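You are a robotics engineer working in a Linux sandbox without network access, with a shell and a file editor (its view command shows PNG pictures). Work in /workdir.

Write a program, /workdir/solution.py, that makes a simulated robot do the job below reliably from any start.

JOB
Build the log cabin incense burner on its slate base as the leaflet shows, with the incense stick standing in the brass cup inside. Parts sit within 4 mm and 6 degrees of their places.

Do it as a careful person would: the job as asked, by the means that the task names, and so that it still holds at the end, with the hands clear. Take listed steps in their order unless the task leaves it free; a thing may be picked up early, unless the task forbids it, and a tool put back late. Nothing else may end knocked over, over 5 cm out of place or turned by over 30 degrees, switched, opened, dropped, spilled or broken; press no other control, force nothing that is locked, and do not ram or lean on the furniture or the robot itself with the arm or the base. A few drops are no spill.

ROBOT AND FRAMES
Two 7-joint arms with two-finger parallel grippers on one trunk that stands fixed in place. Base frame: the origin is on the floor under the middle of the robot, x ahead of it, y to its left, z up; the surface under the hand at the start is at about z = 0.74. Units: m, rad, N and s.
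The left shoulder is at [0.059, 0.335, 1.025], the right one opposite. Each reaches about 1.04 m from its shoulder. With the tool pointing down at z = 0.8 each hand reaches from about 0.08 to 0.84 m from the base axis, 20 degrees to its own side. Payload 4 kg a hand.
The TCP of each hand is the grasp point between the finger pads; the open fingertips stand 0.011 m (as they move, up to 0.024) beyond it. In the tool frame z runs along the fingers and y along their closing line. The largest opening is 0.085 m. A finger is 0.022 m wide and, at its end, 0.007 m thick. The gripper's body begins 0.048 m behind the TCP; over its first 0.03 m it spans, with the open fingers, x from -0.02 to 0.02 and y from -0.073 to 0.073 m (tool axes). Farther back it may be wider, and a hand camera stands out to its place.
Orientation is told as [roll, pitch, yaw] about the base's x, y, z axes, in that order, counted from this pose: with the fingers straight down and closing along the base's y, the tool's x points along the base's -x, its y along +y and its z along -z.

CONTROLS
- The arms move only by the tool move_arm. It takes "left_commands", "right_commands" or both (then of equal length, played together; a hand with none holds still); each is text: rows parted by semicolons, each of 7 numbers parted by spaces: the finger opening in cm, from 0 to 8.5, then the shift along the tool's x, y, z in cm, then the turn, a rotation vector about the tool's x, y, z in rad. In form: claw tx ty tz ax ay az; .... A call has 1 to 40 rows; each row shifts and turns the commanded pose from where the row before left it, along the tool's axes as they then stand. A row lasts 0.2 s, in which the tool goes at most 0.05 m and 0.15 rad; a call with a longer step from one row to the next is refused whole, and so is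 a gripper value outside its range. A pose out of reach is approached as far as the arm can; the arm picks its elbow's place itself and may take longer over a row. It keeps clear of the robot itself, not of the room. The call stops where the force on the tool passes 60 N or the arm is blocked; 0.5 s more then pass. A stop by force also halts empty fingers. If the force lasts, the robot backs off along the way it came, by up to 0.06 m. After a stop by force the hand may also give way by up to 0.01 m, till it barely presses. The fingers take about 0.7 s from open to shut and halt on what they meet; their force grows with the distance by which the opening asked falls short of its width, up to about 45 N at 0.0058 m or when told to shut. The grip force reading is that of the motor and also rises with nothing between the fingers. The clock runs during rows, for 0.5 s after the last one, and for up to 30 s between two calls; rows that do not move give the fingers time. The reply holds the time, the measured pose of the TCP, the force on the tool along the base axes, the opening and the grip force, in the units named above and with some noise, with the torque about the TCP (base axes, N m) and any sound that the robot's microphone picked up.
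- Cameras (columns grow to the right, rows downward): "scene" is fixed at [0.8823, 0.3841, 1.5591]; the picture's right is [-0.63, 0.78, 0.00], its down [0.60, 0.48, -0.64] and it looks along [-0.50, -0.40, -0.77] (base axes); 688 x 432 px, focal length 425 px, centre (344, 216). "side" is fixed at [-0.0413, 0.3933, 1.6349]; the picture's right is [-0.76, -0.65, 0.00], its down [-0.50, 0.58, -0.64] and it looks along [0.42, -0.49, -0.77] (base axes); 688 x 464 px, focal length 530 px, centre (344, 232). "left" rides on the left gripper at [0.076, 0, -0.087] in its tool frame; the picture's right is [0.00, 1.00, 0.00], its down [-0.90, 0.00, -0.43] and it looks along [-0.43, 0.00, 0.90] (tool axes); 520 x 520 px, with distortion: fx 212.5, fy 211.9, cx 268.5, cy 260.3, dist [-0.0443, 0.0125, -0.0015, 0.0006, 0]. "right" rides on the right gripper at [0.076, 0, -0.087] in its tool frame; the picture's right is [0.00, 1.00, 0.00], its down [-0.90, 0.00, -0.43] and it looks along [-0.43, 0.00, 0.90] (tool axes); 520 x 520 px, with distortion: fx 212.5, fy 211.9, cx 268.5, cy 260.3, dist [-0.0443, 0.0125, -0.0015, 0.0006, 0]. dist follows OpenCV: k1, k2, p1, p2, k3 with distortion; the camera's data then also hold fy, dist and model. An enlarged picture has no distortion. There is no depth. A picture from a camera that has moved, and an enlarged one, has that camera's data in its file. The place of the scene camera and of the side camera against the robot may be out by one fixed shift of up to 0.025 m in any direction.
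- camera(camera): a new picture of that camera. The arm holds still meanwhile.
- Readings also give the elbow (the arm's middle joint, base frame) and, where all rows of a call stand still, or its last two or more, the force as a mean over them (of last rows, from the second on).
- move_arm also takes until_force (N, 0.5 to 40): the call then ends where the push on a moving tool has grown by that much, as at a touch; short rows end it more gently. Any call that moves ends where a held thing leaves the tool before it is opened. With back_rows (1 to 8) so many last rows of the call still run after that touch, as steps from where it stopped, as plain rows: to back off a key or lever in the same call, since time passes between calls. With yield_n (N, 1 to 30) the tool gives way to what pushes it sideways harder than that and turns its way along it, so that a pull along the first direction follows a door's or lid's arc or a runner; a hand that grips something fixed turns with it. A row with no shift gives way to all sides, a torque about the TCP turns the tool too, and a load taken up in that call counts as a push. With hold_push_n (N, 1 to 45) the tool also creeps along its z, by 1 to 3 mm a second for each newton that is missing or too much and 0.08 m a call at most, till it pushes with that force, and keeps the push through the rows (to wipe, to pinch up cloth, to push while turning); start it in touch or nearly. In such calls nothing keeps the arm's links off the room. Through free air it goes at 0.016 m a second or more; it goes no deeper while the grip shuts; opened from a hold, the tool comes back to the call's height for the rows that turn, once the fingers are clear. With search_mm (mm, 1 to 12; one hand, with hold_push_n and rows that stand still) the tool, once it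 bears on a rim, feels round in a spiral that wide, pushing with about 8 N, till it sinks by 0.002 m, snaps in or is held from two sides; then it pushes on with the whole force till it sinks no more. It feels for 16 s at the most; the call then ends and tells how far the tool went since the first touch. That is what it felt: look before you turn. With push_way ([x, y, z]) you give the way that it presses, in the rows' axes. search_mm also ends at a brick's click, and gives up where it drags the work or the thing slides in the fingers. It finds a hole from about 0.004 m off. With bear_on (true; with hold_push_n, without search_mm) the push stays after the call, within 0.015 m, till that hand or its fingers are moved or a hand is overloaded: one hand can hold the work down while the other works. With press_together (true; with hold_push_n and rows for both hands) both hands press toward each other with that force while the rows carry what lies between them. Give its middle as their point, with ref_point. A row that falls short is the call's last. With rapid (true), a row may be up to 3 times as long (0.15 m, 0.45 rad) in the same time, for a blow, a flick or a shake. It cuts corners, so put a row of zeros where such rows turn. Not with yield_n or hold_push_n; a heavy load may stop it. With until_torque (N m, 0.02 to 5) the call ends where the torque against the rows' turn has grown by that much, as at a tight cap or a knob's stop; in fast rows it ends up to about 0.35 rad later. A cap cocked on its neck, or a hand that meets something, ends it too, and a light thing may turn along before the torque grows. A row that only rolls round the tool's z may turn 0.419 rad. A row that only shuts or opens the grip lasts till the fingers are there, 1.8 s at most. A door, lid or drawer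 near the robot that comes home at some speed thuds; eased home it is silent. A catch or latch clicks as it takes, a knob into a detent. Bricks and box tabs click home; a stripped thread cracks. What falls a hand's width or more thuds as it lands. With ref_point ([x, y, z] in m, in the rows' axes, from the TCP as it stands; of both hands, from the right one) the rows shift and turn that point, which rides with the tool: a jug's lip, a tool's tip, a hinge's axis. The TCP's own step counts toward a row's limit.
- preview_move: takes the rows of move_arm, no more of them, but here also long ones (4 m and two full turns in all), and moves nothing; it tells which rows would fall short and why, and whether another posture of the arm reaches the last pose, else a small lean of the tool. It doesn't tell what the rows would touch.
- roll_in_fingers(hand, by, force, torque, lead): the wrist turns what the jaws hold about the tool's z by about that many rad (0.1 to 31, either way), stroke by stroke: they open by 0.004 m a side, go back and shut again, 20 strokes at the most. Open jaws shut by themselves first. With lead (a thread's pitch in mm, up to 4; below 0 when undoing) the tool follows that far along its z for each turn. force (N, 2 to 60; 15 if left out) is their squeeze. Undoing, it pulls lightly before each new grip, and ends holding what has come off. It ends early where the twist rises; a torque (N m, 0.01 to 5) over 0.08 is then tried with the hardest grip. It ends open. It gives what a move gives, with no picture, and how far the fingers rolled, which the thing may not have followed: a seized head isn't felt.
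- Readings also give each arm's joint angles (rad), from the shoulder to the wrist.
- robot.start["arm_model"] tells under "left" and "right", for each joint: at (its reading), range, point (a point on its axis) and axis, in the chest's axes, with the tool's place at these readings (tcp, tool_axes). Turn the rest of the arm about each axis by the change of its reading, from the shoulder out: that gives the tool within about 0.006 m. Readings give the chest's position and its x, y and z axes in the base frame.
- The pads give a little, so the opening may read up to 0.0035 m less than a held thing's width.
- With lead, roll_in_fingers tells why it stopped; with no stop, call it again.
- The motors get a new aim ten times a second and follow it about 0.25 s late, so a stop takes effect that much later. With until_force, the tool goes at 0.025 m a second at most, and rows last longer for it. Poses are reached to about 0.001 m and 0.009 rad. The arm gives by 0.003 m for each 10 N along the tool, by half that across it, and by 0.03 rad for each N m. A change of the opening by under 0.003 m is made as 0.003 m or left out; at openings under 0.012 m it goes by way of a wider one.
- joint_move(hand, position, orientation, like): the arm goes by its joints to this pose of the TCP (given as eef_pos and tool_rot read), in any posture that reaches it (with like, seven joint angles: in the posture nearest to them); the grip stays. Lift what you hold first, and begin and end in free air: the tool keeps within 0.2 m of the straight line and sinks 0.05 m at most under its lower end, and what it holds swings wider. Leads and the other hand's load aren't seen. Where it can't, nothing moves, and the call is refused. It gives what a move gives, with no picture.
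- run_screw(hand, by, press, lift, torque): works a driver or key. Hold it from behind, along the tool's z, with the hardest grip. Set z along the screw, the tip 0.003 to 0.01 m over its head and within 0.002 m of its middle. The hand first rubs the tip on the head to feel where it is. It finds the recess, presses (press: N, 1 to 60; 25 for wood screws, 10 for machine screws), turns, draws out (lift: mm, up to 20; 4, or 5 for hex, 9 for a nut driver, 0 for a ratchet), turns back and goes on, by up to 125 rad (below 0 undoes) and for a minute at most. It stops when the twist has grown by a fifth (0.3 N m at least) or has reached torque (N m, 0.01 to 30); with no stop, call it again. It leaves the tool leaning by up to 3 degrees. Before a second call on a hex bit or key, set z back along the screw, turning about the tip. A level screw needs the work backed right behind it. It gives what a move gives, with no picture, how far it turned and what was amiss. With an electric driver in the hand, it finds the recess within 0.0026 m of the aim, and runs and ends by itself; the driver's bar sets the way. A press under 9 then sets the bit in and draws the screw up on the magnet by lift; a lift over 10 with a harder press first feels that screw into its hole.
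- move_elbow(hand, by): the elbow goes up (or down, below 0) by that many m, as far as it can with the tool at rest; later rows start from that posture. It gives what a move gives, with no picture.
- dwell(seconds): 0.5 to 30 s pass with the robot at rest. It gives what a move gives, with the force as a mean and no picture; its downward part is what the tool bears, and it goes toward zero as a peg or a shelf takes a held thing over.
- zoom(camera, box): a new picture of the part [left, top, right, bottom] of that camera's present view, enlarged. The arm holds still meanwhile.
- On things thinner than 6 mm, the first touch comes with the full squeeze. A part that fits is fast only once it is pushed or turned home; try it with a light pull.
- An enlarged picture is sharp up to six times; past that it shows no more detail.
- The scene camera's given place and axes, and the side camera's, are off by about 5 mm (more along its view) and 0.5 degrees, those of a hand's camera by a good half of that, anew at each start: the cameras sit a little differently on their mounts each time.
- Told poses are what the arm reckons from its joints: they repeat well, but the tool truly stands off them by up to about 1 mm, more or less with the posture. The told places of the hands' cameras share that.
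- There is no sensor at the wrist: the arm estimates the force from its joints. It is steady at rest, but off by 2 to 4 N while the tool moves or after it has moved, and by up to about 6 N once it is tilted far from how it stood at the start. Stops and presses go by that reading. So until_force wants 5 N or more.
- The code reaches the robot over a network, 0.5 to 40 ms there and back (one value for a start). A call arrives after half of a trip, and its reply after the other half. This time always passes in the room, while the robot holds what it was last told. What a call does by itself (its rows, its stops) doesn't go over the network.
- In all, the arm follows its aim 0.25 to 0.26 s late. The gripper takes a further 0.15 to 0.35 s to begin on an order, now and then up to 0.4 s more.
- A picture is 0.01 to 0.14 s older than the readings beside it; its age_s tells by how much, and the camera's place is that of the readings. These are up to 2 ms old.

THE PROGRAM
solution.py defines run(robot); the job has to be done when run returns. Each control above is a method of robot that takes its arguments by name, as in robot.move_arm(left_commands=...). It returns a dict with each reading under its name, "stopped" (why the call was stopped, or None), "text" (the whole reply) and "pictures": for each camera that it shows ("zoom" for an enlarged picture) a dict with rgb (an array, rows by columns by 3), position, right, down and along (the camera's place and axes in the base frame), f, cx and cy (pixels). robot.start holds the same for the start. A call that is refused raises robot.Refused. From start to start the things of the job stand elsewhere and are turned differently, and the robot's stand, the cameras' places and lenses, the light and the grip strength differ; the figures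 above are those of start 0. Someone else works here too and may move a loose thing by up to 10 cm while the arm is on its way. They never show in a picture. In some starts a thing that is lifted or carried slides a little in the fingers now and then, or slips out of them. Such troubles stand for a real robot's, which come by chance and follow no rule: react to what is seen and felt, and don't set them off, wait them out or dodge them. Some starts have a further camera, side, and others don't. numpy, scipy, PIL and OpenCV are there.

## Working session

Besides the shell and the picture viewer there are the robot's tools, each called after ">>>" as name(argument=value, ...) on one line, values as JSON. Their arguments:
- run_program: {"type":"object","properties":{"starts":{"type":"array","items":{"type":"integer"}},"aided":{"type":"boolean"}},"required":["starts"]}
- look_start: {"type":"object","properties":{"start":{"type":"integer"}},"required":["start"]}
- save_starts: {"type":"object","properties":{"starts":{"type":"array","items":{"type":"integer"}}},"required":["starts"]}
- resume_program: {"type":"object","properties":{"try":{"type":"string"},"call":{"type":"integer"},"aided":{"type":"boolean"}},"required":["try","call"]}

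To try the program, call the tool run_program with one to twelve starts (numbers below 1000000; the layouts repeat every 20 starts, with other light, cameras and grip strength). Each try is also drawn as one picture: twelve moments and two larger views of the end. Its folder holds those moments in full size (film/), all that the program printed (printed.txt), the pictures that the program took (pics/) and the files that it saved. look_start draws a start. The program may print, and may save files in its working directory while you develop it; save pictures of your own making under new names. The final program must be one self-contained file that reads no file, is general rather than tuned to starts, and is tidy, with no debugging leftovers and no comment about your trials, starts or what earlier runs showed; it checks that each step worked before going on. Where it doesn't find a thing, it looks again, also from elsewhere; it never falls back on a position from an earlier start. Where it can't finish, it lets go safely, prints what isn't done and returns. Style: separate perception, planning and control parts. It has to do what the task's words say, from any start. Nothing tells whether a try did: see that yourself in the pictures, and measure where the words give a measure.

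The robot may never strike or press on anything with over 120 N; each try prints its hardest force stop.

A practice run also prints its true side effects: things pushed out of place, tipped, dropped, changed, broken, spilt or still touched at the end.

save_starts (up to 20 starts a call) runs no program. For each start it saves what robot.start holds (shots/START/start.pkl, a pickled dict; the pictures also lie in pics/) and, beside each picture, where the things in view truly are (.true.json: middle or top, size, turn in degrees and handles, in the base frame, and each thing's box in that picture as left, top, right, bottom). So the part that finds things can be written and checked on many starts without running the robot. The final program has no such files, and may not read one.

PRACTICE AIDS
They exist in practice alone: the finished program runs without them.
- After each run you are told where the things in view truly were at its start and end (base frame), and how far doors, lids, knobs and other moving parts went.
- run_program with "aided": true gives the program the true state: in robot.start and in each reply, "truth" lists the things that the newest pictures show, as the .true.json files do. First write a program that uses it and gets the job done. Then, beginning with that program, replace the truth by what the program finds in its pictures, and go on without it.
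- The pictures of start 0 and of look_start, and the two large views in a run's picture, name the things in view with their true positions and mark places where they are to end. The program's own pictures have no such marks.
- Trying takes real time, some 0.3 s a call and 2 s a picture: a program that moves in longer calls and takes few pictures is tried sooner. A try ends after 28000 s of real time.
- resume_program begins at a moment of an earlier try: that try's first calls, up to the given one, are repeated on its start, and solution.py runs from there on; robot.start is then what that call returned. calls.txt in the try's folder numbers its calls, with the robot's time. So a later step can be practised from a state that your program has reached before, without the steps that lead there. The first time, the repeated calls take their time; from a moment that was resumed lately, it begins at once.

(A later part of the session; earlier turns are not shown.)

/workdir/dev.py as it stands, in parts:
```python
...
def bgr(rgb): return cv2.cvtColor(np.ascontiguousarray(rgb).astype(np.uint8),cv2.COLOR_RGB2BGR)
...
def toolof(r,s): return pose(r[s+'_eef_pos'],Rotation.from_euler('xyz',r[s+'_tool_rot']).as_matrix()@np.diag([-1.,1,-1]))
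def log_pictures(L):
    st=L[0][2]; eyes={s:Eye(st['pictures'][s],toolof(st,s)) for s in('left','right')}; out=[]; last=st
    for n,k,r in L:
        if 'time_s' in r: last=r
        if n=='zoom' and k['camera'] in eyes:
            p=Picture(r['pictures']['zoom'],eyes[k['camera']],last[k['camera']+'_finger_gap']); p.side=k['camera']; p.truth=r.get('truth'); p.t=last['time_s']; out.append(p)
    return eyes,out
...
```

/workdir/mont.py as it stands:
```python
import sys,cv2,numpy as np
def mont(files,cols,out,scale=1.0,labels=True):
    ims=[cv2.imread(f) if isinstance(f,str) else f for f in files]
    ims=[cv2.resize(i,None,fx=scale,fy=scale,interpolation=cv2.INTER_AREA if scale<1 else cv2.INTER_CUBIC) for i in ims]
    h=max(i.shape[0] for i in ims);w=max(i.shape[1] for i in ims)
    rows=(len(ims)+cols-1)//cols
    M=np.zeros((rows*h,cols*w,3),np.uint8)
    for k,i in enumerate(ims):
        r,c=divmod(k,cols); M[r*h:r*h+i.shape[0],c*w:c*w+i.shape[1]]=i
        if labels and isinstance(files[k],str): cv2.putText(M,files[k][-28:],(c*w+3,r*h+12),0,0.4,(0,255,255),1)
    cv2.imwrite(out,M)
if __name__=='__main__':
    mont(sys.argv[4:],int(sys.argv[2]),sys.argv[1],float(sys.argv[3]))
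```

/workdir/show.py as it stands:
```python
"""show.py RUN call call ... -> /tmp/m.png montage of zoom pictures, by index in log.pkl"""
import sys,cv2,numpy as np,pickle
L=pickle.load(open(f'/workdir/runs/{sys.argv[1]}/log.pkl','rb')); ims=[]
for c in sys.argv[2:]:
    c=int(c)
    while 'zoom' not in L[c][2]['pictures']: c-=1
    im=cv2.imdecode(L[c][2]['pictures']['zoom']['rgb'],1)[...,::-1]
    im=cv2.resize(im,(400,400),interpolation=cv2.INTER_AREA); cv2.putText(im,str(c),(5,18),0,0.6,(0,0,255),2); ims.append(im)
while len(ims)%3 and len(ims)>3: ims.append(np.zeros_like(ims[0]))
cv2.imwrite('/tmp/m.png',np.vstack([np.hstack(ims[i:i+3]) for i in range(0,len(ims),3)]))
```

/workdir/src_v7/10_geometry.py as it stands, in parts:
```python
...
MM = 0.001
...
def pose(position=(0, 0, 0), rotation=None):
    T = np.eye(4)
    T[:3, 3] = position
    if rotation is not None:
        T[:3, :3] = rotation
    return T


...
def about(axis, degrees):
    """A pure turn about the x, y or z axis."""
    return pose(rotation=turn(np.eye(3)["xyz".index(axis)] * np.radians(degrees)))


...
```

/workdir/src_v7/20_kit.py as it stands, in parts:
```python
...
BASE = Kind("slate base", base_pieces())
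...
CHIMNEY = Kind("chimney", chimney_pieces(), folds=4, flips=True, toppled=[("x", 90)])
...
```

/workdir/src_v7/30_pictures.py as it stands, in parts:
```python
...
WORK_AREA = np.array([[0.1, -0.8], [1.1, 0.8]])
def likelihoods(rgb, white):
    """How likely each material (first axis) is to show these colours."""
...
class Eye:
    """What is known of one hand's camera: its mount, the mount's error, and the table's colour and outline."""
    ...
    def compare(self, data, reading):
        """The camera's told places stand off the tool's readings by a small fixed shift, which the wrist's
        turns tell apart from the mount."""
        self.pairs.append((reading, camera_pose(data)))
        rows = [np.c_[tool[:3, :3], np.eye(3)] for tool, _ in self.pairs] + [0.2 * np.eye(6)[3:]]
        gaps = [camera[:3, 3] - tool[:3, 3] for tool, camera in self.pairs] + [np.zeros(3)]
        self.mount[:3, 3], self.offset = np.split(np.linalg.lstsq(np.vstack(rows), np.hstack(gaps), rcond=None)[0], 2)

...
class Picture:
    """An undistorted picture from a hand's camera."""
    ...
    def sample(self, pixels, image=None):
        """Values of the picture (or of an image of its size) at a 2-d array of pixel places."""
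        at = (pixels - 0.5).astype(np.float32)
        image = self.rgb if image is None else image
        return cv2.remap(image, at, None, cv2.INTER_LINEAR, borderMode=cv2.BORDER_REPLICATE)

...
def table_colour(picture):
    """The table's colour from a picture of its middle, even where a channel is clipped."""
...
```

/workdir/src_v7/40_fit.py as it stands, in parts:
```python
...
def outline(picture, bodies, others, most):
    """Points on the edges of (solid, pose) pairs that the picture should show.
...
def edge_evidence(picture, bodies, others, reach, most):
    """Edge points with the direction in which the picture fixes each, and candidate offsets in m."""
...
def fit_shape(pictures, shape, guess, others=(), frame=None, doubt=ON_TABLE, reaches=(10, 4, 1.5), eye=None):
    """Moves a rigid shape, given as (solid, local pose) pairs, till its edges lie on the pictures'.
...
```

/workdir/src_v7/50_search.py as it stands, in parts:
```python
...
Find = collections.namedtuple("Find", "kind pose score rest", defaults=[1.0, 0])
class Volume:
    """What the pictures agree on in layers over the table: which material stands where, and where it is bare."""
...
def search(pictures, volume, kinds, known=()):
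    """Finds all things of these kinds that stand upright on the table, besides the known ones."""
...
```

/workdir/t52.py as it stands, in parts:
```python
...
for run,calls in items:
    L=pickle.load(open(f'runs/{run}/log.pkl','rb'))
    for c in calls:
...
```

View /tmp/m.png

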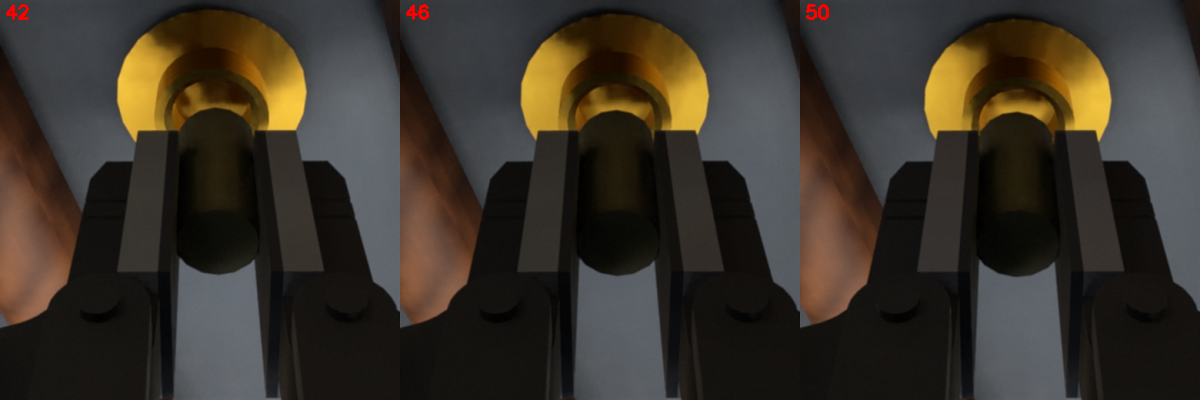

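>>> run_program(starts=[112,113,114,115,116,117,118,119,120,121,122,123])

```text
start 112: the program ran to its end; ended at 423 s after 298 calls; force stops 0; side effects: none; picture: runs/029_start112/film.png
truly, at the start (base frame, m): slate base middle [0.464, -0.085, 0.754], turned -94.0 degrees; incense stick middle [0.282, -0.14, 0.755], turned 93.0 degrees; short notched log middle [0.334, -0.237, 0.753], turned 2.0 degrees; long notched log middle [0.269, 0.218, 0.753], turned -95.0 degrees; short notched log middle [0.329, -0.309, 0.753], turned -167.0 degrees; long notched log middle [0.336, 0.235, 0.753], turned -97.0 degrees; short notched log middle [0.401, -0.51, 0.753], turned 95.0 degrees; long notched log middle [0.392, 0.19, 0.753], turned -90.0 degrees; short notched log middle [0.307, -0.527, 0.753], turned -74.0 degrees; long notched log middle [0.529, 0.2, 0.753], turned -148.0 degrees; cabin gable middle [0.633, -0.036, 0.772], turned 92.0 degrees; cabin gable middle [0.787, 0.228, 0.772], turned 78.0 degrees; cabin doorway middle [0.312, 0.068, 0.768], turned -86.0 degrees; cabin roof middle [0.54, -0.365, 0.786], turned -89.0 degrees; stone chimney middle [0.292, -0.022, 0.757], turned 30.0 degrees; log cabin leaflet middle [0.781, -0.129, 0.873], turned -94.0 degrees
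truly, at the end (base frame, m): slate base middle [0.464, -0.085, 0.754], turned -94.0 degrees; incense stick middle [0.477, -0.086, 0.774], turned 141.0 degrees; short notched log middle [0.482, -0.016, 0.769], turned -4.0 degrees; long notched log middle [0.528, -0.089, 0.782], turned -94.0 degrees; short notched log middle [0.472, -0.156, 0.795], turned 176.0 degrees; long notched log middle [0.428, -0.082, 0.808], turned -94.0 degrees; short notched log middle [0.472, -0.156, 0.769], turned 176.0 degrees; long notched log middle [0.428, -0.082, 0.782], turned -94.0 degrees; short notched log middle [0.483, -0.016, 0.795], turned -4.0 degrees; long notched log middle [0.528, -0.09, 0.808], turned -94.0 degrees; cabin gable middle [0.483, -0.015, 0.84], turned -5.0 degrees; cabin gable middle [0.472, -0.156, 0.84], turned -4.0 degrees; cabin doorway middle [0.397, -0.08, 0.784], turned -95.0 degrees; cabin roof middle [0.477, -0.086, 0.861], turned -94.0 degrees; stone chimney middle [0.477, -0.086, 0.91], turned -5.0 degrees
the cabin is built
END t=423 real=899 cpu=60 calls=298

start 113: the program ran to its end; ended at 428 s after 298 calls; force stops 0; side effects: none; picture: runs/029_start113/film.png
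truly, at the start (base frame, m): slate base middle [0.472, 0.05, 0.754], turned -90.0 degrees; incense stick middle [0.334, -0.262, 0.755], turned 75.0 degrees; short notched log middle [0.318, 0.038, 0.753], turned 104.0 degrees; long notched log middle [0.278, 0.344, 0.753], turned -76.0 degrees; short notched log middle [0.315, -0.212, 0.753], turned 3.0 degrees; long notched log middle [0.353, 0.324, 0.753], turned -94.0 degrees; short notched log middle [0.551, -0.132, 0.753], turned -153.0 degrees; long notched log middle [0.404, 0.334, 0.753], turned -92.0 degrees; short notched log middle [0.414, -0.403, 0.753], turned -34.0 degrees; long notched log middle [0.658, 0.358, 0.753], turned 67.0 degrees; cabin gable middle [0.506, 0.422, 0.772], turned 77.0 degrees; cabin gable middle [0.628, 0.06, 0.772], turned 91.0 degrees; cabin doorway middle [0.565, 0.274, 0.768], turned -74.0 degrees; cabin roof middle [0.624, -0.335, 0.786], turned 112.0 degrees; stone chimney middle [0.297, 0.182, 0.757], turned 42.0 degrees
truly, at the end (base frame, m): slate base middle [0.472, 0.05, 0.754], turned -90.0 degrees; incense stick middle [0.486, 0.05, 0.774], turned 124.0 degrees; short notched log middle [0.485, -0.02, 0.795], turned 0.0 degrees; long notched log middle [0.535, 0.05, 0.808], turned -90.0 degrees; short notched log middle [0.485, 0.12, 0.769], turned 0.0 degrees; long notched log middle [0.435, 0.05, 0.808], turned -90.0 degrees; short notched log middle [0.485, -0.02, 0.769], turned 180.0 degrees; long notched log middle [0.435, 0.05, 0.782], turned -90.0 degrees; short notched log middle [0.485, 0.12, 0.795], turned 0.0 degrees; long notched log middle [0.535, 0.05, 0.782], turned 90.0 degrees; cabin gable middle [0.485, -0.02, 0.84], turned 0.0 degrees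; cabin gable middle [0.485, 0.119, 0.84], turned 0.0 degrees; cabin doorway middle [0.404, 0.049, 0.784], turned -90.0 degrees; cabin roof middle [0.485, 0.049, 0.861], turned 90.0 degrees; stone chimney middle [0.485, 0.049, 0.91], turned 0.0 degrees
the cabin is built
END t=428 real=895 cpu=60 calls=298

start 114: the program ran to its end; ended at 1204 s after 785 calls; force stops 0; side effects: none; picture: runs/029_start114/film.png
truly, at the start (base frame, m): slate base middle [0.524, 0.038, 0.754], turned -89.0 degrees; incense stick middle [0.691, 0.092, 0.755], turned 12.0 degrees; short notched log middle [0.601, -0.391, 0.753], turned 90.0 degrees; long notched log middle [0.342, 0.254, 0.753], turned -84.0 degrees; short notched log middle [0.456, -0.209, 0.753], turned 8.0 degrees; long notched log middle [0.601, 0.435, 0.753], turned 87.0 degrees; short notched log middle [0.384, -0.409, 0.753], turned -111.0 degrees; long notched log middle [0.415, 0.318, 0.753], turned -95.0 degrees; short notched log middle [0.496, -0.124, 0.753], turned -167.0 degrees; long notched log middle [0.517, 0.387, 0.753], turned 106.0 degrees; cabin gable middle [0.705, 0.277, 0.772], turned 80.0 degrees; cabin gable middle [0.648, 0.315, 0.772], turned -90.0 degrees; cabin doorway middle [0.356, -0.085, 0.768], turned 81.0 degrees; cabin roof middle [0.725, -0.284, 0.786], turned -93.0 degrees; stone chimney middle [0.328, 0.028, 0.757], turned -17.0 degrees; log cabin leaflet middle [0.859, 0.07, 0.873], turned -90.0 degrees
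truly, at the end (base frame, m): slate base middle [0.524, 0.038, 0.754], turned -89.0 degrees; incense stick middle [0.538, 0.038, 0.774], turned 8.0 degrees; short notched log middle [0.539, -0.031, 0.795], turned 0.0 degrees; long notched log middle [0.488, 0.038, 0.808], turned -90.0 degrees; short notched log middle [0.537, 0.108, 0.769], turned 1.0 degrees; long notched log middle [0.588, 0.039, 0.782], turned 91.0 degrees; short notched log middle [0.538, 0.109, 0.795], turned 1.0 degrees; long notched log middle [0.589, 0.039, 0.808], turned -90.0 degrees; short notched log middle [0.538, -0.031, 0.769], turned -179.0 degrees; long notched log middle [0.488, 0.038, 0.782], turned 90.0 degrees; cabin gable middle [0.539, -0.032, 0.84], turned 0.0 degrees; cabin gable middle [0.538, 0.109, 0.84], turned -180.0 degrees; cabin doorway middle [0.458, 0.039, 0.784], turned -90.0 degrees; cabin roof middle [0.539, 0.039, 0.861], turned -89.0 degrees; stone chimney middle [0.328, 0.028, 0.757], turned -17.0 degrees
the chimney is not where it was; looking again
the chimney is not where it was; looking again
the chimney is not where it was; looking again
the chimney is not where it was; looking again
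the chimney is not where it was; looking again
the chimney is not where it was; looking again
the chimney is not where it was; looking again
the chimney is not where it was; looking again
the chimney is not where it was; looking again
the chimney is not where it was; looking again
the chimney is not where it was; looking again
the chimney is not where it was; looking again
the chimney is not where it was; looking again
the chimney is not where it was; looking again
the chimney is not where it was; looking again
the chimney is not where it was; looking again
the chimney is not where it was; looking again
the chimney is not where it was; looking again
the chimney is not where it was; looking again
the chimney is not where it was; looking again
the chimney is not where it was; looking again
the chimney is not where it was; looking again
the chimney is not where it was; looking again
stopped: too much has gone wrong
not done: chimney
END t=1204 real=2167 cpu=260 calls=785

start 115: the program ran to its end; ended at 647 s after 406 calls; force stops 0; side effects: none; picture: runs/029_start115/film.png
truly, at the start (base frame, m): slate base middle [0.53, -0.046, 0.754], turned 179.0 degrees; incense stick middle [0.31, -0.037, 0.755], turned 82.0 degrees; short notched log middle [0.524, -0.239, 0.753], turned -166.0 degrees; long notched log middle [0.28, 0.23, 0.753], turned -90.0 degrees; short notched log middle [0.337, -0.324, 0.753], turned 1.0 degrees; long notched log middle [0.229, 0.229, 0.753], turned 90.0 degrees; short notched log middle [0.316, -0.368, 0.753], turned 0.0 degrees; long notched log middle [0.402, 0.183, 0.753], turned -94.0 degrees; short notched log middle [0.445, -0.491, 0.753], turned 67.0 degrees; long notched log middle [0.345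, 0.256, 0.753], turned 93.0 degrees; cabin gable middle [0.465, 0.214, 0.772], turned 84.0 degrees; cabin gable middle [0.611, 0.267, 0.772], turned 39.0 degrees; cabin doorway middle [0.29, -0.186, 0.768], turned -35.0 degrees; cabin roof middle [0.648, -0.382, 0.786], turned -1.0 degrees; stone chimney middle [0.341, -0.121, 0.757], turned 126.0 degrees; log cabin leaflet middle [0.78, -0.056, 0.873], turned -85.0 degrees
truly, at the end (base frame, m): slate base middle [0.53, -0.046, 0.754], turned 179.0 degrees; incense stick middle [0.53, -0.06, 0.774], turned 117.0 degrees; short notched log middle [0.46, -0.057, 0.769], turned -91.0 degrees; long notched log middle [0.529, -0.109, 0.808], turned 178.0 degrees; short notched log middle [0.46, -0.058, 0.795], turned 89.0 degrees; long notched log middle [0.531, -0.009, 0.782], turned -2.0 degrees; short notched log middle [0.6, -0.062, 0.795], turned 89.0 degrees; long notched log middle [0.532, -0.009, 0.808], turned 178.0 degrees; short notched log middle [0.6, -0.061, 0.769], turned 88.0 degrees; long notched log middle [0.529, -0.11, 0.782], turned -2.0 degrees; cabin gable middle [0.46, -0.057, 0.84], turned 88.0 degrees; cabin gable middle [0.6, -0.062, 0.84], turned 89.0 degrees; cabin doorway middle [0.532, 0.021, 0.784], turned 179.0 degrees; cabin roof middle [0.531, -0.059, 0.861], turned -2.0 degrees; stone chimney middle [0.531, -0.06, 0.91], turned 178.0 degrees
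the gable slipped out of the fingers; looking again
the roof slipped out of the fingers; looking again
the roof is not where it was; looking again
the cabin is built
END t=647 real=1270 cpu=128 calls=406

start 116: the program ran to its end; ended at 822 s after 468 calls; force stops 0; side effects: none; picture: runs/029_start116/film.png
truly, at the start (base frame, m): slate base middle [0.622, 0.061, 0.754], turned -15.0 degrees; incense stick middle [0.441, 0.03, 0.755], turned 81.0 degrees; short notched log middle [0.472, -0.129, 0.753], turned 1.0 degrees; long notched log middle [0.423, 0.239, 0.753], turned -103.0 degrees; short notched log middle [0.477, -0.244, 0.753], turned 13.0 degrees; long notched log middle [0.502, 0.324, 0.753], turned -85.0 degrees; short notched log middle [0.446, -0.306, 0.753], turned -178.0 degrees; long notched log middle [0.559, 0.308, 0.753], turned -89.0 degrees; short notched log middle [0.515, -0.426, 0.753], turned -24.0 degrees; long notched log middle [0.652, 0.388, 0.753], turned 82.0 degrees; cabin gable middle [0.712, 0.313, 0.772], turned -93.0 degrees; cabin gable middle [0.822, 0.407, 0.772], turned -19.0 degrees; cabin doorway middle [0.424, -0.074, 0.768], turned -160.0 degrees; cabin roof middle [0.688, -0.211, 0.786], turned -81.0 degrees; stone chimney middle [0.417, 0.096, 0.757], turned -34.0 degrees
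truly, at the end (base frame, m): slate base middle [0.622, 0.061, 0.754], turned -15.0 degrees; incense stick middle [0.626, 0.074, 0.774], turned 88.0 degrees; short notched log middle [0.558, 0.092, 0.769], turned 75.0 degrees; long notched log middle [0.613, 0.025, 0.782], turned 165.0 degrees; short notched log middle [0.694, 0.055, 0.769], turned -105.0 degrees; long notched log middle [0.639, 0.122, 0.808], turned 165.0 degrees; short notched log middle [0.694, 0.056, 0.795], turned 75.0 degrees; long notched log middle [0.613, 0.025, 0.808], turned 165.0 degrees; short notched log middle [0.558, 0.092, 0.795], turned 75.0 degrees; long notched log middle [0.639, 0.122, 0.782], turned 165.0 degrees; cabin gable middle [0.559, 0.092, 0.84], turned -105.0 degrees; cabin gable middle [0.694, 0.056, 0.84], turned -105.0 degrees; cabin doorway middle [0.605, -0.004, 0.784], turned -16.0 degrees; cabin roof middle [0.625, 0.074, 0.861], turned 165.0 degrees; stone chimney middle [0.625, 0.074, 0.91], turned -15.0 degrees
the long log slipped out of the fingers; looking again
the short log is not where it was; looking again
the long log slipped out of the fingers; looking again
the cabin is built
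END t=822 real=1658 cpu=189 calls=468

start 117: the program ran to its end; ended at 465 s after 306 calls; force stops 0; side effects: none; picture: runs/029_start117/film.png
truly, at the start (base frame, m): slate base middle [0.524, -0.015, 0.754], turned 152.0 degrees; incense stick middle [0.3, -0.021, 0.755], turned -75.0 degrees; short notched log middle [0.376, -0.208, 0.753], turned 0.0 degrees; long notched log middle [0.306, 0.217, 0.753], turned -90.0 degrees; short notched log middle [0.373, -0.263, 0.753], turned 169.0 degrees; long notched log middle [0.385, 0.302, 0.753], turned -79.0 degrees; short notched log middle [0.496, -0.345, 0.753], turned 82.0 degrees; long notched log middle [0.457, 0.399, 0.753], turned 84.0 degrees; short notched log middle [0.391, -0.392, 0.753], turned -95.0 degrees; long notched log middle [0.518, 0.351, 0.753], turned 93.0 degrees; cabin gable middle [0.604, 0.222, 0.772], turned -68.0 degrees; cabin gable middle [0.763, 0.343, 0.772], turned 16.0 degrees; cabin doorway middle [0.316, -0.097, 0.768], turned -60.0 degrees; cabin roof middle [0.701, -0.37, 0.786], turned -166.0 degrees; stone chimney middle [0.489, 0.203, 0.757], turned -48.0 degrees; log cabin leaflet middle [0.801, 0.053, 0.873], turned -89.0 degrees
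truly, at the end (base frame, m): slate base middle [0.524, -0.015, 0.754], turned 152.0 degrees; incense stick middle [0.519, -0.027, 0.774], turned -11.0 degrees; short notched log middle [0.58, -0.06, 0.769], turned 62.0 degrees; long notched log middle [0.496, -0.071, 0.808], turned 152.0 degrees; short notched log middle [0.456, 0.006, 0.769], turned -118.0 degrees; long notched log middle [0.543, 0.018, 0.808], turned 152.0 degrees; short notched log middle [0.581, -0.06, 0.795], turned 62.0 degrees; long notched log middle [0.542, 0.017, 0.782], turned -28.0 degrees; short notched log middle [0.457, 0.006, 0.795], turned -118.0 degrees; long notched log middle [0.495, -0.072, 0.782], turned -28.0 degrees; cabin gable middle [0.457, 0.006, 0.84], turned -118.0 degrees; cabin gable middle [0.581, -0.06, 0.84], turned 62.0 degrees; cabin doorway middle [0.556, 0.044, 0.784], turned 152.0 degrees; cabin roof middle [0.519, -0.027, 0.861], turned 152.0 degrees; stone chimney middle [0.519, -0.027, 0.91], turned -28.0 degrees
the cabin is built
END t=465 real=967 cpu=73 calls=306

start 118: the program ran to its end; ended at 435 s after 299 calls; force stops 0; side effects: none; picture: runs/029_start118/film.png
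truly, at the start (base frame, m): slate base middle [0.471, 0.0, 0.754], turned -90.0 degrees; incense stick middle [0.602, -0.133, 0.755], turned 133.0 degrees; short notched log middle [0.264, -0.133, 0.753], turned 79.0 degrees; long notched log middle [0.282, 0.286, 0.753], turned 95.0 degrees; short notched log middle [0.346, -0.253, 0.753], turned 178.0 degrees; long notched log middle [0.342, 0.3, 0.753], turned -83.0 degrees; short notched log middle [0.467, -0.189, 0.753], turned 14.0 degrees; long notched log middle [0.404, 0.228, 0.753], turned -93.0 degrees; short notched log middle [0.358, -0.415, 0.753], turned -133.0 degrees; long notched log middle [0.498, 0.232, 0.753], turned -76.0 degrees; cabin gable middle [0.596, 0.209, 0.772], turned 106.0 degrees; cabin gable middle [0.718, 0.243, 0.772], turned 62.0 degrees; cabin doorway middle [0.284, 0.056, 0.768], turned -40.0 degrees; cabin roof middle [0.553, -0.428, 0.786], turned 99.0 degrees; stone chimney middle [0.271, -0.019, 0.757], turned -11.0 degrees; log cabin leaflet middle [0.782, -0.077, 0.873], turned -85.0 degrees
truly, at the end (base frame, m): slate base middle [0.472, 0.0, 0.754], turned -90.0 degrees; incense stick middle [0.485, 0.0, 0.774], turned 160.0 degrees; short notched log middle [0.485, 0.069, 0.769], turned 180.0 degrees; long notched log middle [0.436, 0.0, 0.808], turned 90.0 degrees; short notched log middle [0.486, -0.07, 0.795], turned -180.0 degrees; long notched log middle [0.536, 0.0, 0.808], turned -90.0 degrees; short notched log middle [0.485, -0.071, 0.769], turned 0.0 degrees; long notched log middle [0.435, -0.001, 0.782], turned -90.0 degrees; short notched log middle [0.485, 0.07, 0.795], turned 0.0 degrees; long notched log middle [0.535, -0.001, 0.782],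 turned -90.0 degrees; cabin gable middle [0.486, 0.07, 0.84], turned 0.0 degrees; cabin gable middle [0.487, -0.07, 0.84], turned 0.0 degrees; cabin doorway middle [0.405, 0.0, 0.784], turned -90.0 degrees; cabin roof middle [0.486, 0.0, 0.861], turned 90.0 degrees; stone chimney middle [0.487, 0.0, 0.91], turned 0.0 degrees
the cabin is built
END t=435 real=891 cpu=62 calls=299

start 119: the program ran to its end; ended at 607 s after 366 calls; force stops 0; side effects: none; picture: runs/029_start119/film.png
truly, at the start (base frame, m): slate base middle [0.605, -0.035, 0.754], turned -92.0 degrees; incense stick middle [0.447, -0.074, 0.755], turned 63.0 degrees; short notched log middle [0.417, -0.194, 0.753], turned -1.0 degrees; long notched log middle [0.372, 0.297, 0.753], turned -94.0 degrees; short notched log middle [0.435, -0.26, 0.753], turned -9.0 degrees; long notched log middle [0.444, 0.334, 0.753], turned -100.0 degrees; short notched log middle [0.479, -0.336, 0.753], turned 16.0 degrees; long notched log middle [0.523, 0.281, 0.753], turned -91.0 degrees; short notched log middle [0.543, -0.504, 0.753], turned -142.0 degrees; long notched log middle [0.566, 0.28, 0.753], turned -90.0 degrees; cabin gable middle [0.744, 0.184, 0.772], turned 66.0 degrees; cabin gable middle [0.683, 0.336, 0.772], turned 4.0 degrees; cabin doorway middle [0.428, 0.136, 0.768], turned -33.0 degrees; cabin roof middle [0.692, -0.288, 0.786], turned -89.0 degrees; stone chimney middle [0.447, 0.068, 0.757], turned 31.0 degrees
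truly, at the end (base frame, m): slate base middle [0.605, -0.035, 0.754], turned -92.0 degrees; incense stick middle [0.619, -0.036, 0.774], turned 92.0 degrees; short notched log middle [0.623, 0.034, 0.769], turned -3.0 degrees; long notched log middle [0.67, -0.037, 0.782], turned 88.0 degrees; short notched log middle [0.617, -0.106, 0.795], turned -2.0 degrees; long notched log middle [0.57, -0.034, 0.782], turned -92.0 degrees; short notched log middle [0.616, -0.105, 0.769], turned -2.0 degrees; long notched log middle [0.671, -0.038, 0.808], turned 88.0 degrees; long notched log middle [0.57, -0.033, 0.808], turned -93.0 degrees; cabin gable middle [0.617, -0.106, 0.84], turned -3.0 degrees; cabin gable middle [0.624, 0.035, 0.84], turned -2.0 degrees; cabin doorway middle [0.54, -0.032, 0.784], turned -92.0 degrees; cabin roof middle [0.621, -0.036, 0.861], turned -93.0 degrees; stone chimney middle [0.621, -0.036, 0.91], turned -3.0 degrees
the short log slipped out of the fingers; looking again
the cabin is built
END t=607 real=1199 cpu=109 calls=366

start 120: the program ran to its end; ended at 469 s after 305 calls; force stops 0; side effects: none; picture: runs/029_start120/film.png
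truly, at the start (base frame, m): slate base middle [0.531, -0.054, 0.754], turned -95.0 degrees; incense stick middle [0.321, -0.001, 0.755], turned 43.0 degrees; short notched log middle [0.254, -0.284, 0.753], turned -74.0 degrees; long notched log middle [0.272, 0.312, 0.753], turned -79.0 degrees; short notched log middle [0.376, -0.32, 0.753], turned 35.0 degrees; long notched log middle [0.35, 0.298, 0.753], turned -84.0 degrees; short notched log middle [0.468, -0.514, 0.753], turned 17.0 degrees; long notched log middle [0.414, 0.238, 0.753], turned -91.0 degrees; short notched log middle [0.319, -0.121, 0.753], turned -2.0 degrees; long notched log middle [0.463, 0.228, 0.753], turned -93.0 degrees; cabin gable middle [0.535, 0.234, 0.772], turned -85.0 degrees; cabin gable middle [0.614, 0.242, 0.772], turned -103.0 degrees; cabin doorway middle [0.359, 0.109, 0.768], turned 119.0 degrees; cabin roof middle [0.572, -0.286, 0.786], turned -178.0 degrees; stone chimney middle [0.249, 0.051, 0.757], turned 133.0 degrees; log cabin leaflet middle [0.799, -0.04, 0.873], turned -90.0 degrees
truly, at the end (base frame, m): slate base middle [0.531, -0.054, 0.754], turned -95.0 degrees; incense stick middle [0.544, -0.056, 0.774], turned 70.0 degrees; short notched log middle [0.55, 0.014, 0.795], turned -4.0 degrees; long notched log middle [0.495, -0.052, 0.782], turned -94.0 degrees; short notched log middle [0.539, -0.126, 0.795], turned -4.0 degrees; long notched log middle [0.595, -0.06, 0.782], turned -95.0 degrees; short notched log middle [0.55, 0.014, 0.769], turned -5.0 degrees; long notched log middle [0.495, -0.052, 0.808], turned -94.0 degrees; short notched log middle [0.539, -0.125, 0.769], turned -5.0 degrees; long notched log middle [0.595, -0.06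, 0.808], turned -95.0 degrees; cabin gable middle [0.539, -0.126, 0.84], turned 175.0 degrees; cabin gable middle [0.55, 0.014, 0.84], turned 175.0 degrees; cabin doorway middle [0.466, -0.05, 0.784], turned -94.0 degrees; cabin roof middle [0.545, -0.055, 0.861], turned -94.0 degrees; stone chimney middle [0.545, -0.055, 0.91], turned 86.0 degrees
the cabin is built
END t=469 real=967 cpu=76 calls=305

start 121: the program ran to its end; ended at 638 s after 380 calls; force stops 0; side effects: none; picture: runs/029_start121/film.png
truly, at the start (base frame, m): slate base middle [0.594, 0.006, 0.754], turned -170.0 degrees; incense stick middle [0.675, -0.229, 0.755], turned -107.0 degrees; short notched log middle [0.511, -0.192, 0.753], turned -5.0 degrees; long notched log middle [0.426, 0.318, 0.753], turned -101.0 degrees; short notched log middle [0.39, -0.229, 0.753], turned 94.0 degrees; long notched log middle [0.492, 0.28, 0.753], turned -90.0 degrees; short notched log middle [0.53, -0.297, 0.753], turned 44.0 degrees; long notched log middle [0.55, 0.388, 0.753], turned -82.0 degrees; short notched log middle [0.497, -0.505, 0.753], turned 170.0 degrees; long notched log middle [0.63, 0.272, 0.753], turned -91.0 degrees; cabin gable middle [0.698, 0.235, 0.772], turned -97.0 degrees; cabin gable middle [0.82, 0.309, 0.772], turned -35.0 degrees; cabin doorway middle [0.56, 0.173, 0.768], turned -67.0 degrees; cabin roof middle [0.732, -0.381, 0.786], turned -107.0 degrees; stone chimney middle [0.418, -0.013, 0.757], turned -110.0 degrees; log cabin leaflet middle [0.86, -0.016, 0.873], turned -88.0 degrees
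truly, at the end (base frame, m): slate base middle [0.594, 0.006, 0.754], turned -170.0 degrees; incense stick middle [0.596, -0.007, 0.774], turned -85.0 degrees; short notched log middle [0.528, -0.019, 0.795], turned 100.0 degrees; long notched log middle [0.588, 0.042, 0.808], turned -170.0 degrees; short notched log middle [0.666, 0.005, 0.795], turned -80.0 degrees; long notched log middle [0.588, 0.042, 0.782], turned 10.0 degrees; short notched log middle [0.665, 0.005, 0.769], turned 100.0 degrees; long notched log middle [0.605, -0.056, 0.782], turned -170.0 degrees; short notched log middle [0.528, -0.019, 0.769], turned -80.0 degrees; long notched log middle [0.606, -0.056, 0.808], turned -170.0 degrees; cabin gable middle [0.528, -0.019, 0.84], turned -80.0 degrees; cabin gable middle [0.666, 0.005, 0.84], turned -80.0 degrees; cabin doorway middle [0.583, 0.072, 0.784], turned -170.0 degrees; cabin roof middle [0.597, -0.007, 0.861], turned -170.0 degrees; stone chimney middle [0.597, -0.006, 0.91], turned -170.0 degrees
the short log slipped out of the fingers; looking again
the long log slipped out of the fingers; looking again
the cabin is built
END t=638 real=1236 cpu=128 calls=380

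start 122: the program ran to its end; ended at 570 s after 356 calls; force stops 0; side effects: none; picture: runs/029_start122/film.png
truly, at the start (base frame, m): slate base middle [0.502, 0.068, 0.754], turned 114.0 degrees; incense stick middle [0.566, -0.104, 0.755], turned 27.0 degrees; short notched log middle [0.35, -0.152, 0.753], turned 9.0 degrees; long notched log middle [0.275, 0.296, 0.753], turned -100.0 degrees; short notched log middle [0.313, -0.227, 0.753], turned -1.0 degrees; long notched log middle [0.338, 0.351, 0.753], turned -94.0 degrees; short notched log middle [0.34, -0.27, 0.753], turned 0.0 degrees; long notched log middle [0.399, 0.356, 0.753], turned -93.0 degrees; short notched log middle [0.303, -0.438, 0.753], turned 78.0 degrees; long notched log middle [0.46, 0.357, 0.753], turned -84.0 degrees; cabin gable middle [0.521, 0.347, 0.772], turned -89.0 degrees; cabin gable middle [0.581, 0.431, 0.772], turned -93.0 degrees; cabin doorway middle [0.271, 0.116, 0.768], turned -101.0 degrees; cabin roof middle [0.556, -0.284, 0.786], turned -103.0 degrees; stone chimney middle [0.315, -0.046, 0.757], turned -165.0 degrees; log cabin leaflet middle [0.8, 0.125, 0.873], turned -91.0 degrees
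truly, at the end (base frame, m): slate base middle [0.502, 0.068, 0.754], turned 114.0 degrees; incense stick middle [0.491, 0.063, 0.774], turned 37.0 degrees; short notched log middle [0.52, -0.001, 0.769], turned 24.0 degrees; long notched log middle [0.536, 0.083, 0.782], turned -66.0 degrees; short notched log middle [0.52, -0.002, 0.795], turned 24.0 degrees; long notched log middle [0.445, 0.041, 0.808], turned 114.0 degrees; short notched log middle [0.462, 0.126, 0.795], turned 24.0 degrees; long notched log middle [0.445, 0.042, 0.782], turned 114.0 degrees; short notched log middle [0.461, 0.127, 0.769], turned 24.0 degrees; long notched log middle [0.536, 0.083, 0.808], turned -66.0 degrees; cabin gable middle [0.52, -0.002, 0.84], turned -156.0 degrees; cabin gable middle [0.461, 0.126, 0.84], turned -156.0 degrees; cabin doorway middle [0.564, 0.096, 0.784], turned 114.0 degrees; cabin roof middle [0.49, 0.062, 0.861], turned -66.0 degrees; stone chimney middle [0.491, 0.062, 0.91], turned -155.0 degrees
the long log slipped out of the fingers; looking again
the long log slipped out of the fingers; looking again
the cabin is built
END t=570 real=1101 cpu=90 calls=356

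start 123: the program ran to its end; ended at 665 s after 408 calls; force stops 0; side effects: none; picture: runs/029_start123/film.png
truly, at the start (base frame, m): slate base middle [0.549, -0.084, 0.754], turned -98.0 degrees; incense stick middle [0.361, -0.149, 0.755], turned -35.0 degrees; short notched log middle [0.407, -0.507, 0.753], turned 99.0 degrees; long notched log middle [0.354, 0.155, 0.753], turned -87.0 degrees; short notched log middle [0.418, -0.286, 0.753], turned -7.0 degrees; long notched log middle [0.428, 0.172, 0.753], turned -92.0 degrees; short notched log middle [0.436, -0.37, 0.753], turned -11.0 degrees; long notched log middle [0.52, 0.228, 0.753], turned -88.0 degrees; short notched log middle [0.528, -0.541, 0.753], turned 150.0 degrees; long notched log middle [0.566, 0.23, 0.753], turned -90.0 degrees; cabin gable middle [0.806, 0.252, 0.772], turned 93.0 degrees; cabin gable middle [0.678, 0.229, 0.772], turned 160.0 degrees; cabin doorway middle [0.709, 0.055, 0.768], turned -54.0 degrees; cabin roof middle [0.64, -0.34, 0.786], turned -90.0 degrees; stone chimney middle [0.481, 0.079, 0.757], turned 170.0 degrees
truly, at the end (base frame, m): slate base middle [0.549, -0.084, 0.754], turned -98.0 degrees; incense stick middle [0.563, -0.087, 0.774], turned -4.0 degrees; short notched log middle [0.572, -0.017, 0.769], turned 172.0 degrees; long notched log middle [0.513, -0.079, 0.782], turned -98.0 degrees; short notched log middle [0.572, -0.017, 0.795], turned -8.0 degrees; long notched log middle [0.612, -0.093, 0.782], turned -98.0 degrees; short notched log middle [0.553, -0.156, 0.795], turned -8.0 degrees; long notched log middle [0.611, -0.093, 0.808], turned 82.0 degrees; short notched log middle [0.552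, -0.155, 0.769], turned 172.0 degrees; long notched log middle [0.512, -0.08, 0.808], turned -98.0 degrees; cabin gable middle [0.552, -0.156, 0.84], turned 172.0 degrees; cabin gable middle [0.571, -0.017, 0.84], turned 172.0 degrees; cabin doorway middle [0.483, -0.076, 0.784], turned -98.0 degrees; cabin roof middle [0.561, -0.085, 0.861], turned -98.0 degrees; stone chimney middle [0.561, -0.085, 0.91], turned 172.0 degrees
the short log is not where it was; looking again
the long log slipped out of the fingers; looking again
the gable slipped out of the fingers; looking again
the cabin is built
END t=665 real=1290 cpu=150 calls=408
```

```bash
cd /workdir; grep -n -m1 "PICK.*chimney" runs/029_start114/trace.txt | cut -d: -f1 | while read n; do sed -n "$n,$((n+16))p" runs/029_start114/trace.txt | cut -c1-170; done; grep " search " runs/029_start114/trace.txt | grep -o "chimney [0-9.]* \[[^]]*\]"; sed -n 1,6p runs/029_start114/trace.txt | cut -c1-150; echo; grep "TROUBLE\|INSPECT\|PICK\|reviewed" runs/029_start119/trace.txt | cut -c1-130
```

```text
 402.7 #272 PICK 0s right chimney 0.83 [329 28 757] r0; of 48 z [-0.00 0.00 -1.00] open 46 cost 0.1
 405.9 #274    fit fit_with_ret chimney s0.73 n293 d [-0.8 0.1 -0.0] [0.0 -0.0 1.2]
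 407.7 #276    fit fit_with_ret chimney s0.48 n508 d [-0.1 -0.1 0.0] [0.0 -0.0 -0.3]
 407.7 #276 TROUBLE the chimney is not where it was [328 28 740] 18.5s after grasp []
 409.1 #277 REVIEW [328 28] 0.55
 416.8 #285    fit fitted slate base s0.89 n366 d [0.0 -0.1 -0.2] [-0.0 0.1 0.1]
 416.8 #285    stray 3s chimney -> chimney 0.05 [301 89 764] rNone up[0.99 -0.03 -0.11];
 416.8 #285 reviewed 4s built 13 missing ['chimney']
 416.8 #285 REVIEW [380 0] 0.55
 427.4 #293    fit fitted slate base s0.87 n260 d [-0.0 0.1 -0.1] [-0.0 0.1 -0.0]
 427.4 #293    stray 3s chimney -> chimney 0.82 [329 28 758] rNone up[0.00 -0.00 1.00];
 437.3 #299    stray 3s chimney -> chimney 0.78 [328 28 757] rNone up[-0.00 -0.00 1.00];
 437.3 #299    explain chimney 0.77 [329 28 757] r0;
 437.3 #299 INSPECT 4s True chimney 0.77 [329 28 757] r0; TRUE None
 437.3 #299 reviewed 8s built 13 missing []
 437.3 #299 PICK 0s right chimney 0.77 [329 28 757] r0; of 48 z [-0.00 -0.00 -1.00] open 46 cost 0.3
 444.6 #301    fit fit_with_ret chimney s0.86 n420 d [-0.2 -0.2 0.0] [-0.0 -0.0 0.0]
chimney 0.83 [329 28 757]
   7.9 #3 search 2s slate base 0.96 [528 40 756] r0;
  21.7 #9    fit calibrate slate base s0.98 n1817 d [-4.0 -1.7 -0.3] [0.0 -0.0 0.1] eye [-1.6 -1.7 1.1 2.4 -2.7 -2.9]
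  29.4 #15    fit survey slate base s0.97 n2316 d [-0.0 0.2 -0.2] [-0.1 -0.0 -0.1] eye [-1.9 -1.5 1.4 3.8 -2.6 -0.7]
  37.3 #18 search 2s slate base 0.95 [528 34 756] r0;
  51.0 #24    fit calibrate slate base s0.98 n1860 d [-2.7 4.0 -0.1] [-0.0 -0.1 -0.2] eye [1.8 -1.9 2.3 -4.3 3.6 4.5]
  58.8 #30    fit survey slate base s0.96 n2495 d [-0.1 -0.1 -0.0] [0.0 -0.1 0.1] eye [1.5 -1.9 2.3 -4.0 5.6 2.5]

  66.0 #32 PICK 0s left incense stick 0.90 [448 -76 755] r0; of 240 z [-0.00 -0.00 -1.00] open 28 cost 0.5
 100.5 #49 PICK 0s left short log 0.93 [417 -196 753] r0; of 216 z [-0.00 0.00 -1.00] open 40 cost 0.7
 119.9 #66 PICK 0s right short log 0.92 [479 -338 753] r0; of 216 z [0.00 0.00 -1.00] open 40 cost 1.2
 145.4 #84 PICK 0s left long log 0.82 [444 333 753] r0; of 216 z [0.00 -0.00 -1.00] open 40 cost 1.3
 171.4 #102 PICK 0s left long log 0.80 [372 296 753] r0; of 216 z [0.01 0.21 -0.98] open 40 cost 1.8
 198.4 #120 PICK 0s right short log 0.98 [542 -506 754] r0; of 216 z [0.00 0.00 -1.00] open 40 cost 0.8
 215.7 #129 TROUBLE the short log slipped out of the fingers [554 -448 881] 2.7s after grasp ['heard: thud', 'stopped in row 9 (ri
 237.0 #144 INSPECT 9s True short log 0.99 [465 -392 754] r2 up[-0.00 0.71 0.71]; TRUE None
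 237.0 #144 reviewed 14s built 5 missing [] short log 0.99 [465 -392 754] r2 up[-0.00 0.71 0.71];
 237.0 #144 PICK 0s right short log 0.94 [435 -261 753] r0; of 216 z [0.00 -0.00 -1.00] open 40 cost 0.8
 266.2 #161 PICK 0s none 216
 266.2 #161 PICK 2s none 10280
 266.2 #161 PICK 1s right short log 0.99 [465 -392 754] r2 up[-0.00 0.71 0.71]; of 3360 z [-0.21 -0.15 -0.97] open 42 cost 2.4
 336.2 #194 INSPECT 9s True short log 0.82 [419 -91 754] r0; TRUE None
 336.2 #194 PICK 0s right short log 0.82 [419 -91 754] r0; of 216 z [-0.00 -0.00 -1.00] open 40 cost 0.3
 367.2 #211 PICK 0s left long log 0.95 [566 279 753] r0; of 216 z [-0.00 0.21 -0.98] open 34 cost 4.3
 394.4 #229 PICK 0s left long log 0.89 [523 281 753] r0; of 216 z [0.00 0.21 -0.98] open 40 cost 1.1
 422.5 #247 PICK 0s left doorway 0.88 [429 134 768] r0; of 12 z [0.00 -0.00 -1.00] open 52 cost 2.7
 445.9 #264 PICK 0s left gable 0.94 [683 335 772] r0; of 108 z [0.00 0.00 -1.00] open 40 cost 0.1
 467.9 #281 PICK 0s left gable 0.96 [744 184 771] r0; of 108 z [0.08 0.19 -0.98] open 40 cost 0.7
 511.8 #313 INSPECT 9s True doorway 0.90 [540 -33 787] rNone up[-0.00 -0.02 1.00]; TRUE None
 529.0 #319 INSPECT 4s True incense stick 0.86 [620 -36 775] rNone up[-0.00 -0.02 1.00]; TRUE None
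 529.0 #319 reviewed 20s built 12 missing []
 529.0 #319 PICK 0s right roof 0.94 [692 -291 786] r0; of 12 z [0.00 -0.00 -1.00] open 46 cost 1.0
 568.8 #339 PICK 0s right chimney 0.79 [447 66 757] r0; of 48 z [0.00 -0.00 -1.00] open 46 cost 0.0
 603.5 #365 reviewed 1s built 14 missing []
```

View /workdir/runs/029_start119/film/11_607s.png

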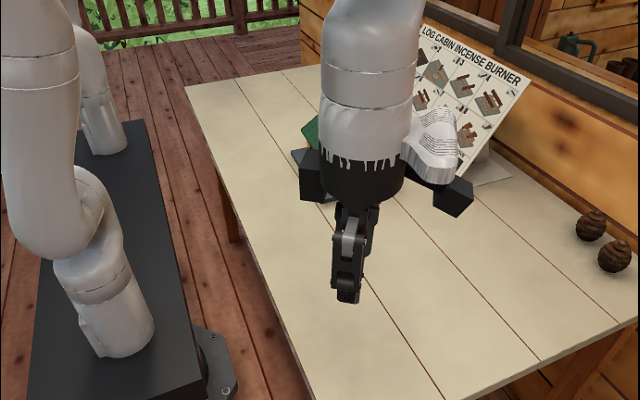

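```bash
cd /workdir; export OMP_NUM_THREADS=1; python show.py 029_start119 360 362 364; cp /tmp/m.png /tmp/m1.png; cat > bench3.py <<'E'
from dev import *
def load(run,calls):
    """pictures of these calls of an unaided run, with the eyes calibrated as the program does"""
    L=pickle.load(open(f'runs/{run}/log.pkl','rb')); st=L[0][2]
    eyes={s:Eye(st['pictures'][s],toolof(st,s)) for s in('left','right')}; P={}
    for i,(n,k,r) in enumerate(L):
        if 'time_s' in r: last=r
        if n=='zoom':
            s=k['camera']; d=r['pictures']['zoom']; eyes[s].compare(d,toolof(last,s))
            if i<=31 or i in calls:
                P[i]=p=Picture({**d,'rgb':cv2.imdecode(d['rgb'],1)},eyes[s],last[s+'_finger_gap']); p.side=s; p.call=i
    import re
    W=[]; base=None
    for s,e in eyes.items():
        mine=[p for p in P.values() if p.side==s][:7]; e.white=table_colour(mine[0])
        if base is None: base=search([mine[0]],Volume([mine[0]],WORK_AREA),[BASE])[0].pose
        base=fit_shape(mine[:4],BASE.shape,base,eye=e,reaches=(14,7,3,1.5,1.2)).pose
        base=fit_shape(mine,BASE.shape,base,eye=e,reaches=(7,3,1.5,1.2)).pose; W+=[mine[0]]+mine[4:]
    return L,P,W,Find(BASE,base)
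def marks(p,kind,T,others=(),n=0):
    pts,px,nn,m,cl=outline(p,[(kind.solid,T)],others,450)
    e=edge_evidence(p,[(kind.solid,T)],others,1.2*MM,450)
    close=np.abs(e['offsets'])<(0.6*MM+e['pixel'])[:,None]; w=(e['weights']*close).max(1)
    im=bgr(p.rgb).copy()
    for (u,v),ww,c in zip(px,w,cl):
        if c>0.9: cv2.circle(im,(int(u),int(v)),1,(0,255,0) if ww>0.2 else (255,0,0) if ww>0.08 else (0,0,255),-1)
    bad=np.flatnonzero((cl>0.9)&(w<0.15))
    for k in bad[::max(1,len(bad)//n)] if n else ():
        c=p.sample(np.array([[px[k]-4*nn[k],px[k]+4*nn[k]]]))[0]; o=likelihoods(c,p.eye.white); print('  ',m[:,k],c.round().astype(int).tolist(),o.argmax(0),(o[m[:,k],[0,1]]/o.max(0)).round(3),round(w[k],2))
    return cv2.resize(im,(400,400),interpolation=cv2.INTER_AREA)
E
cat > t61.py <<'E'
from bench3 import *
L,P,W,base=load('029_start114',[274,276,303])
ims=[]
for c in (274,276,303):
    p=P[c]; T=pose((.328,.028,.74))@about('z',-17)
    f=fit_shape([p],CHIMNEY.shape,T,reaches=(7,3,1.2)); print(c,f.score,f.seen,p.eye.white); ims.append(marks(p,CHIMNEY,f.pose,n=8 if c==276 else 0))
cv2.imwrite('/tmp/m.png',np.vstack([cv2.imread('/tmp/m1.png'),np.hstack(ims)]))
E
python t61.py
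```

```text
274 0.7252174934876425 291.0 [174.48012 172.03905 146.29395]
276 0.48582431243308816 489.008 [174.48012 172.03905 146.29395]
   [0 6] [[149, 159, 140], [111, 115, 107]] [6 2] [0.184 0.117] 0.05
   [0 6] [[110, 113, 98], [82, 87, 80]] [6 2] [0.483 0.016] 0.09
   [6 0] [[126, 130, 124], [96, 95, 80]] [2 0] [0.027 1.   ] 0.13
   [0 6] [[144, 149, 134], [95, 101, 95]] [6 2] [0.082 0.004] 0.03
   [8 6] [[27, 26, 29], [108, 111, 106]] [2 2] [0.214 0.026] 0.13
   [8 6] [[64, 72, 72], [113, 119, 113]] [2 2] [0.001 0.007] 0.01
   [6 0] [[86, 90, 85], [104, 108, 96]] [2 2] [0.002 0.129] 0.02
   [6 8] [[116, 121, 114], [65, 72, 74]] [2 2] [0.025 0.001] 0.01
   [6 8] [[106, 113, 109], [12, 13, 14]] [2 8] [0.001 1.   ] 0.08
303 0.459030853372164 502.0 [174.48012 172.03905 146.29395]
```

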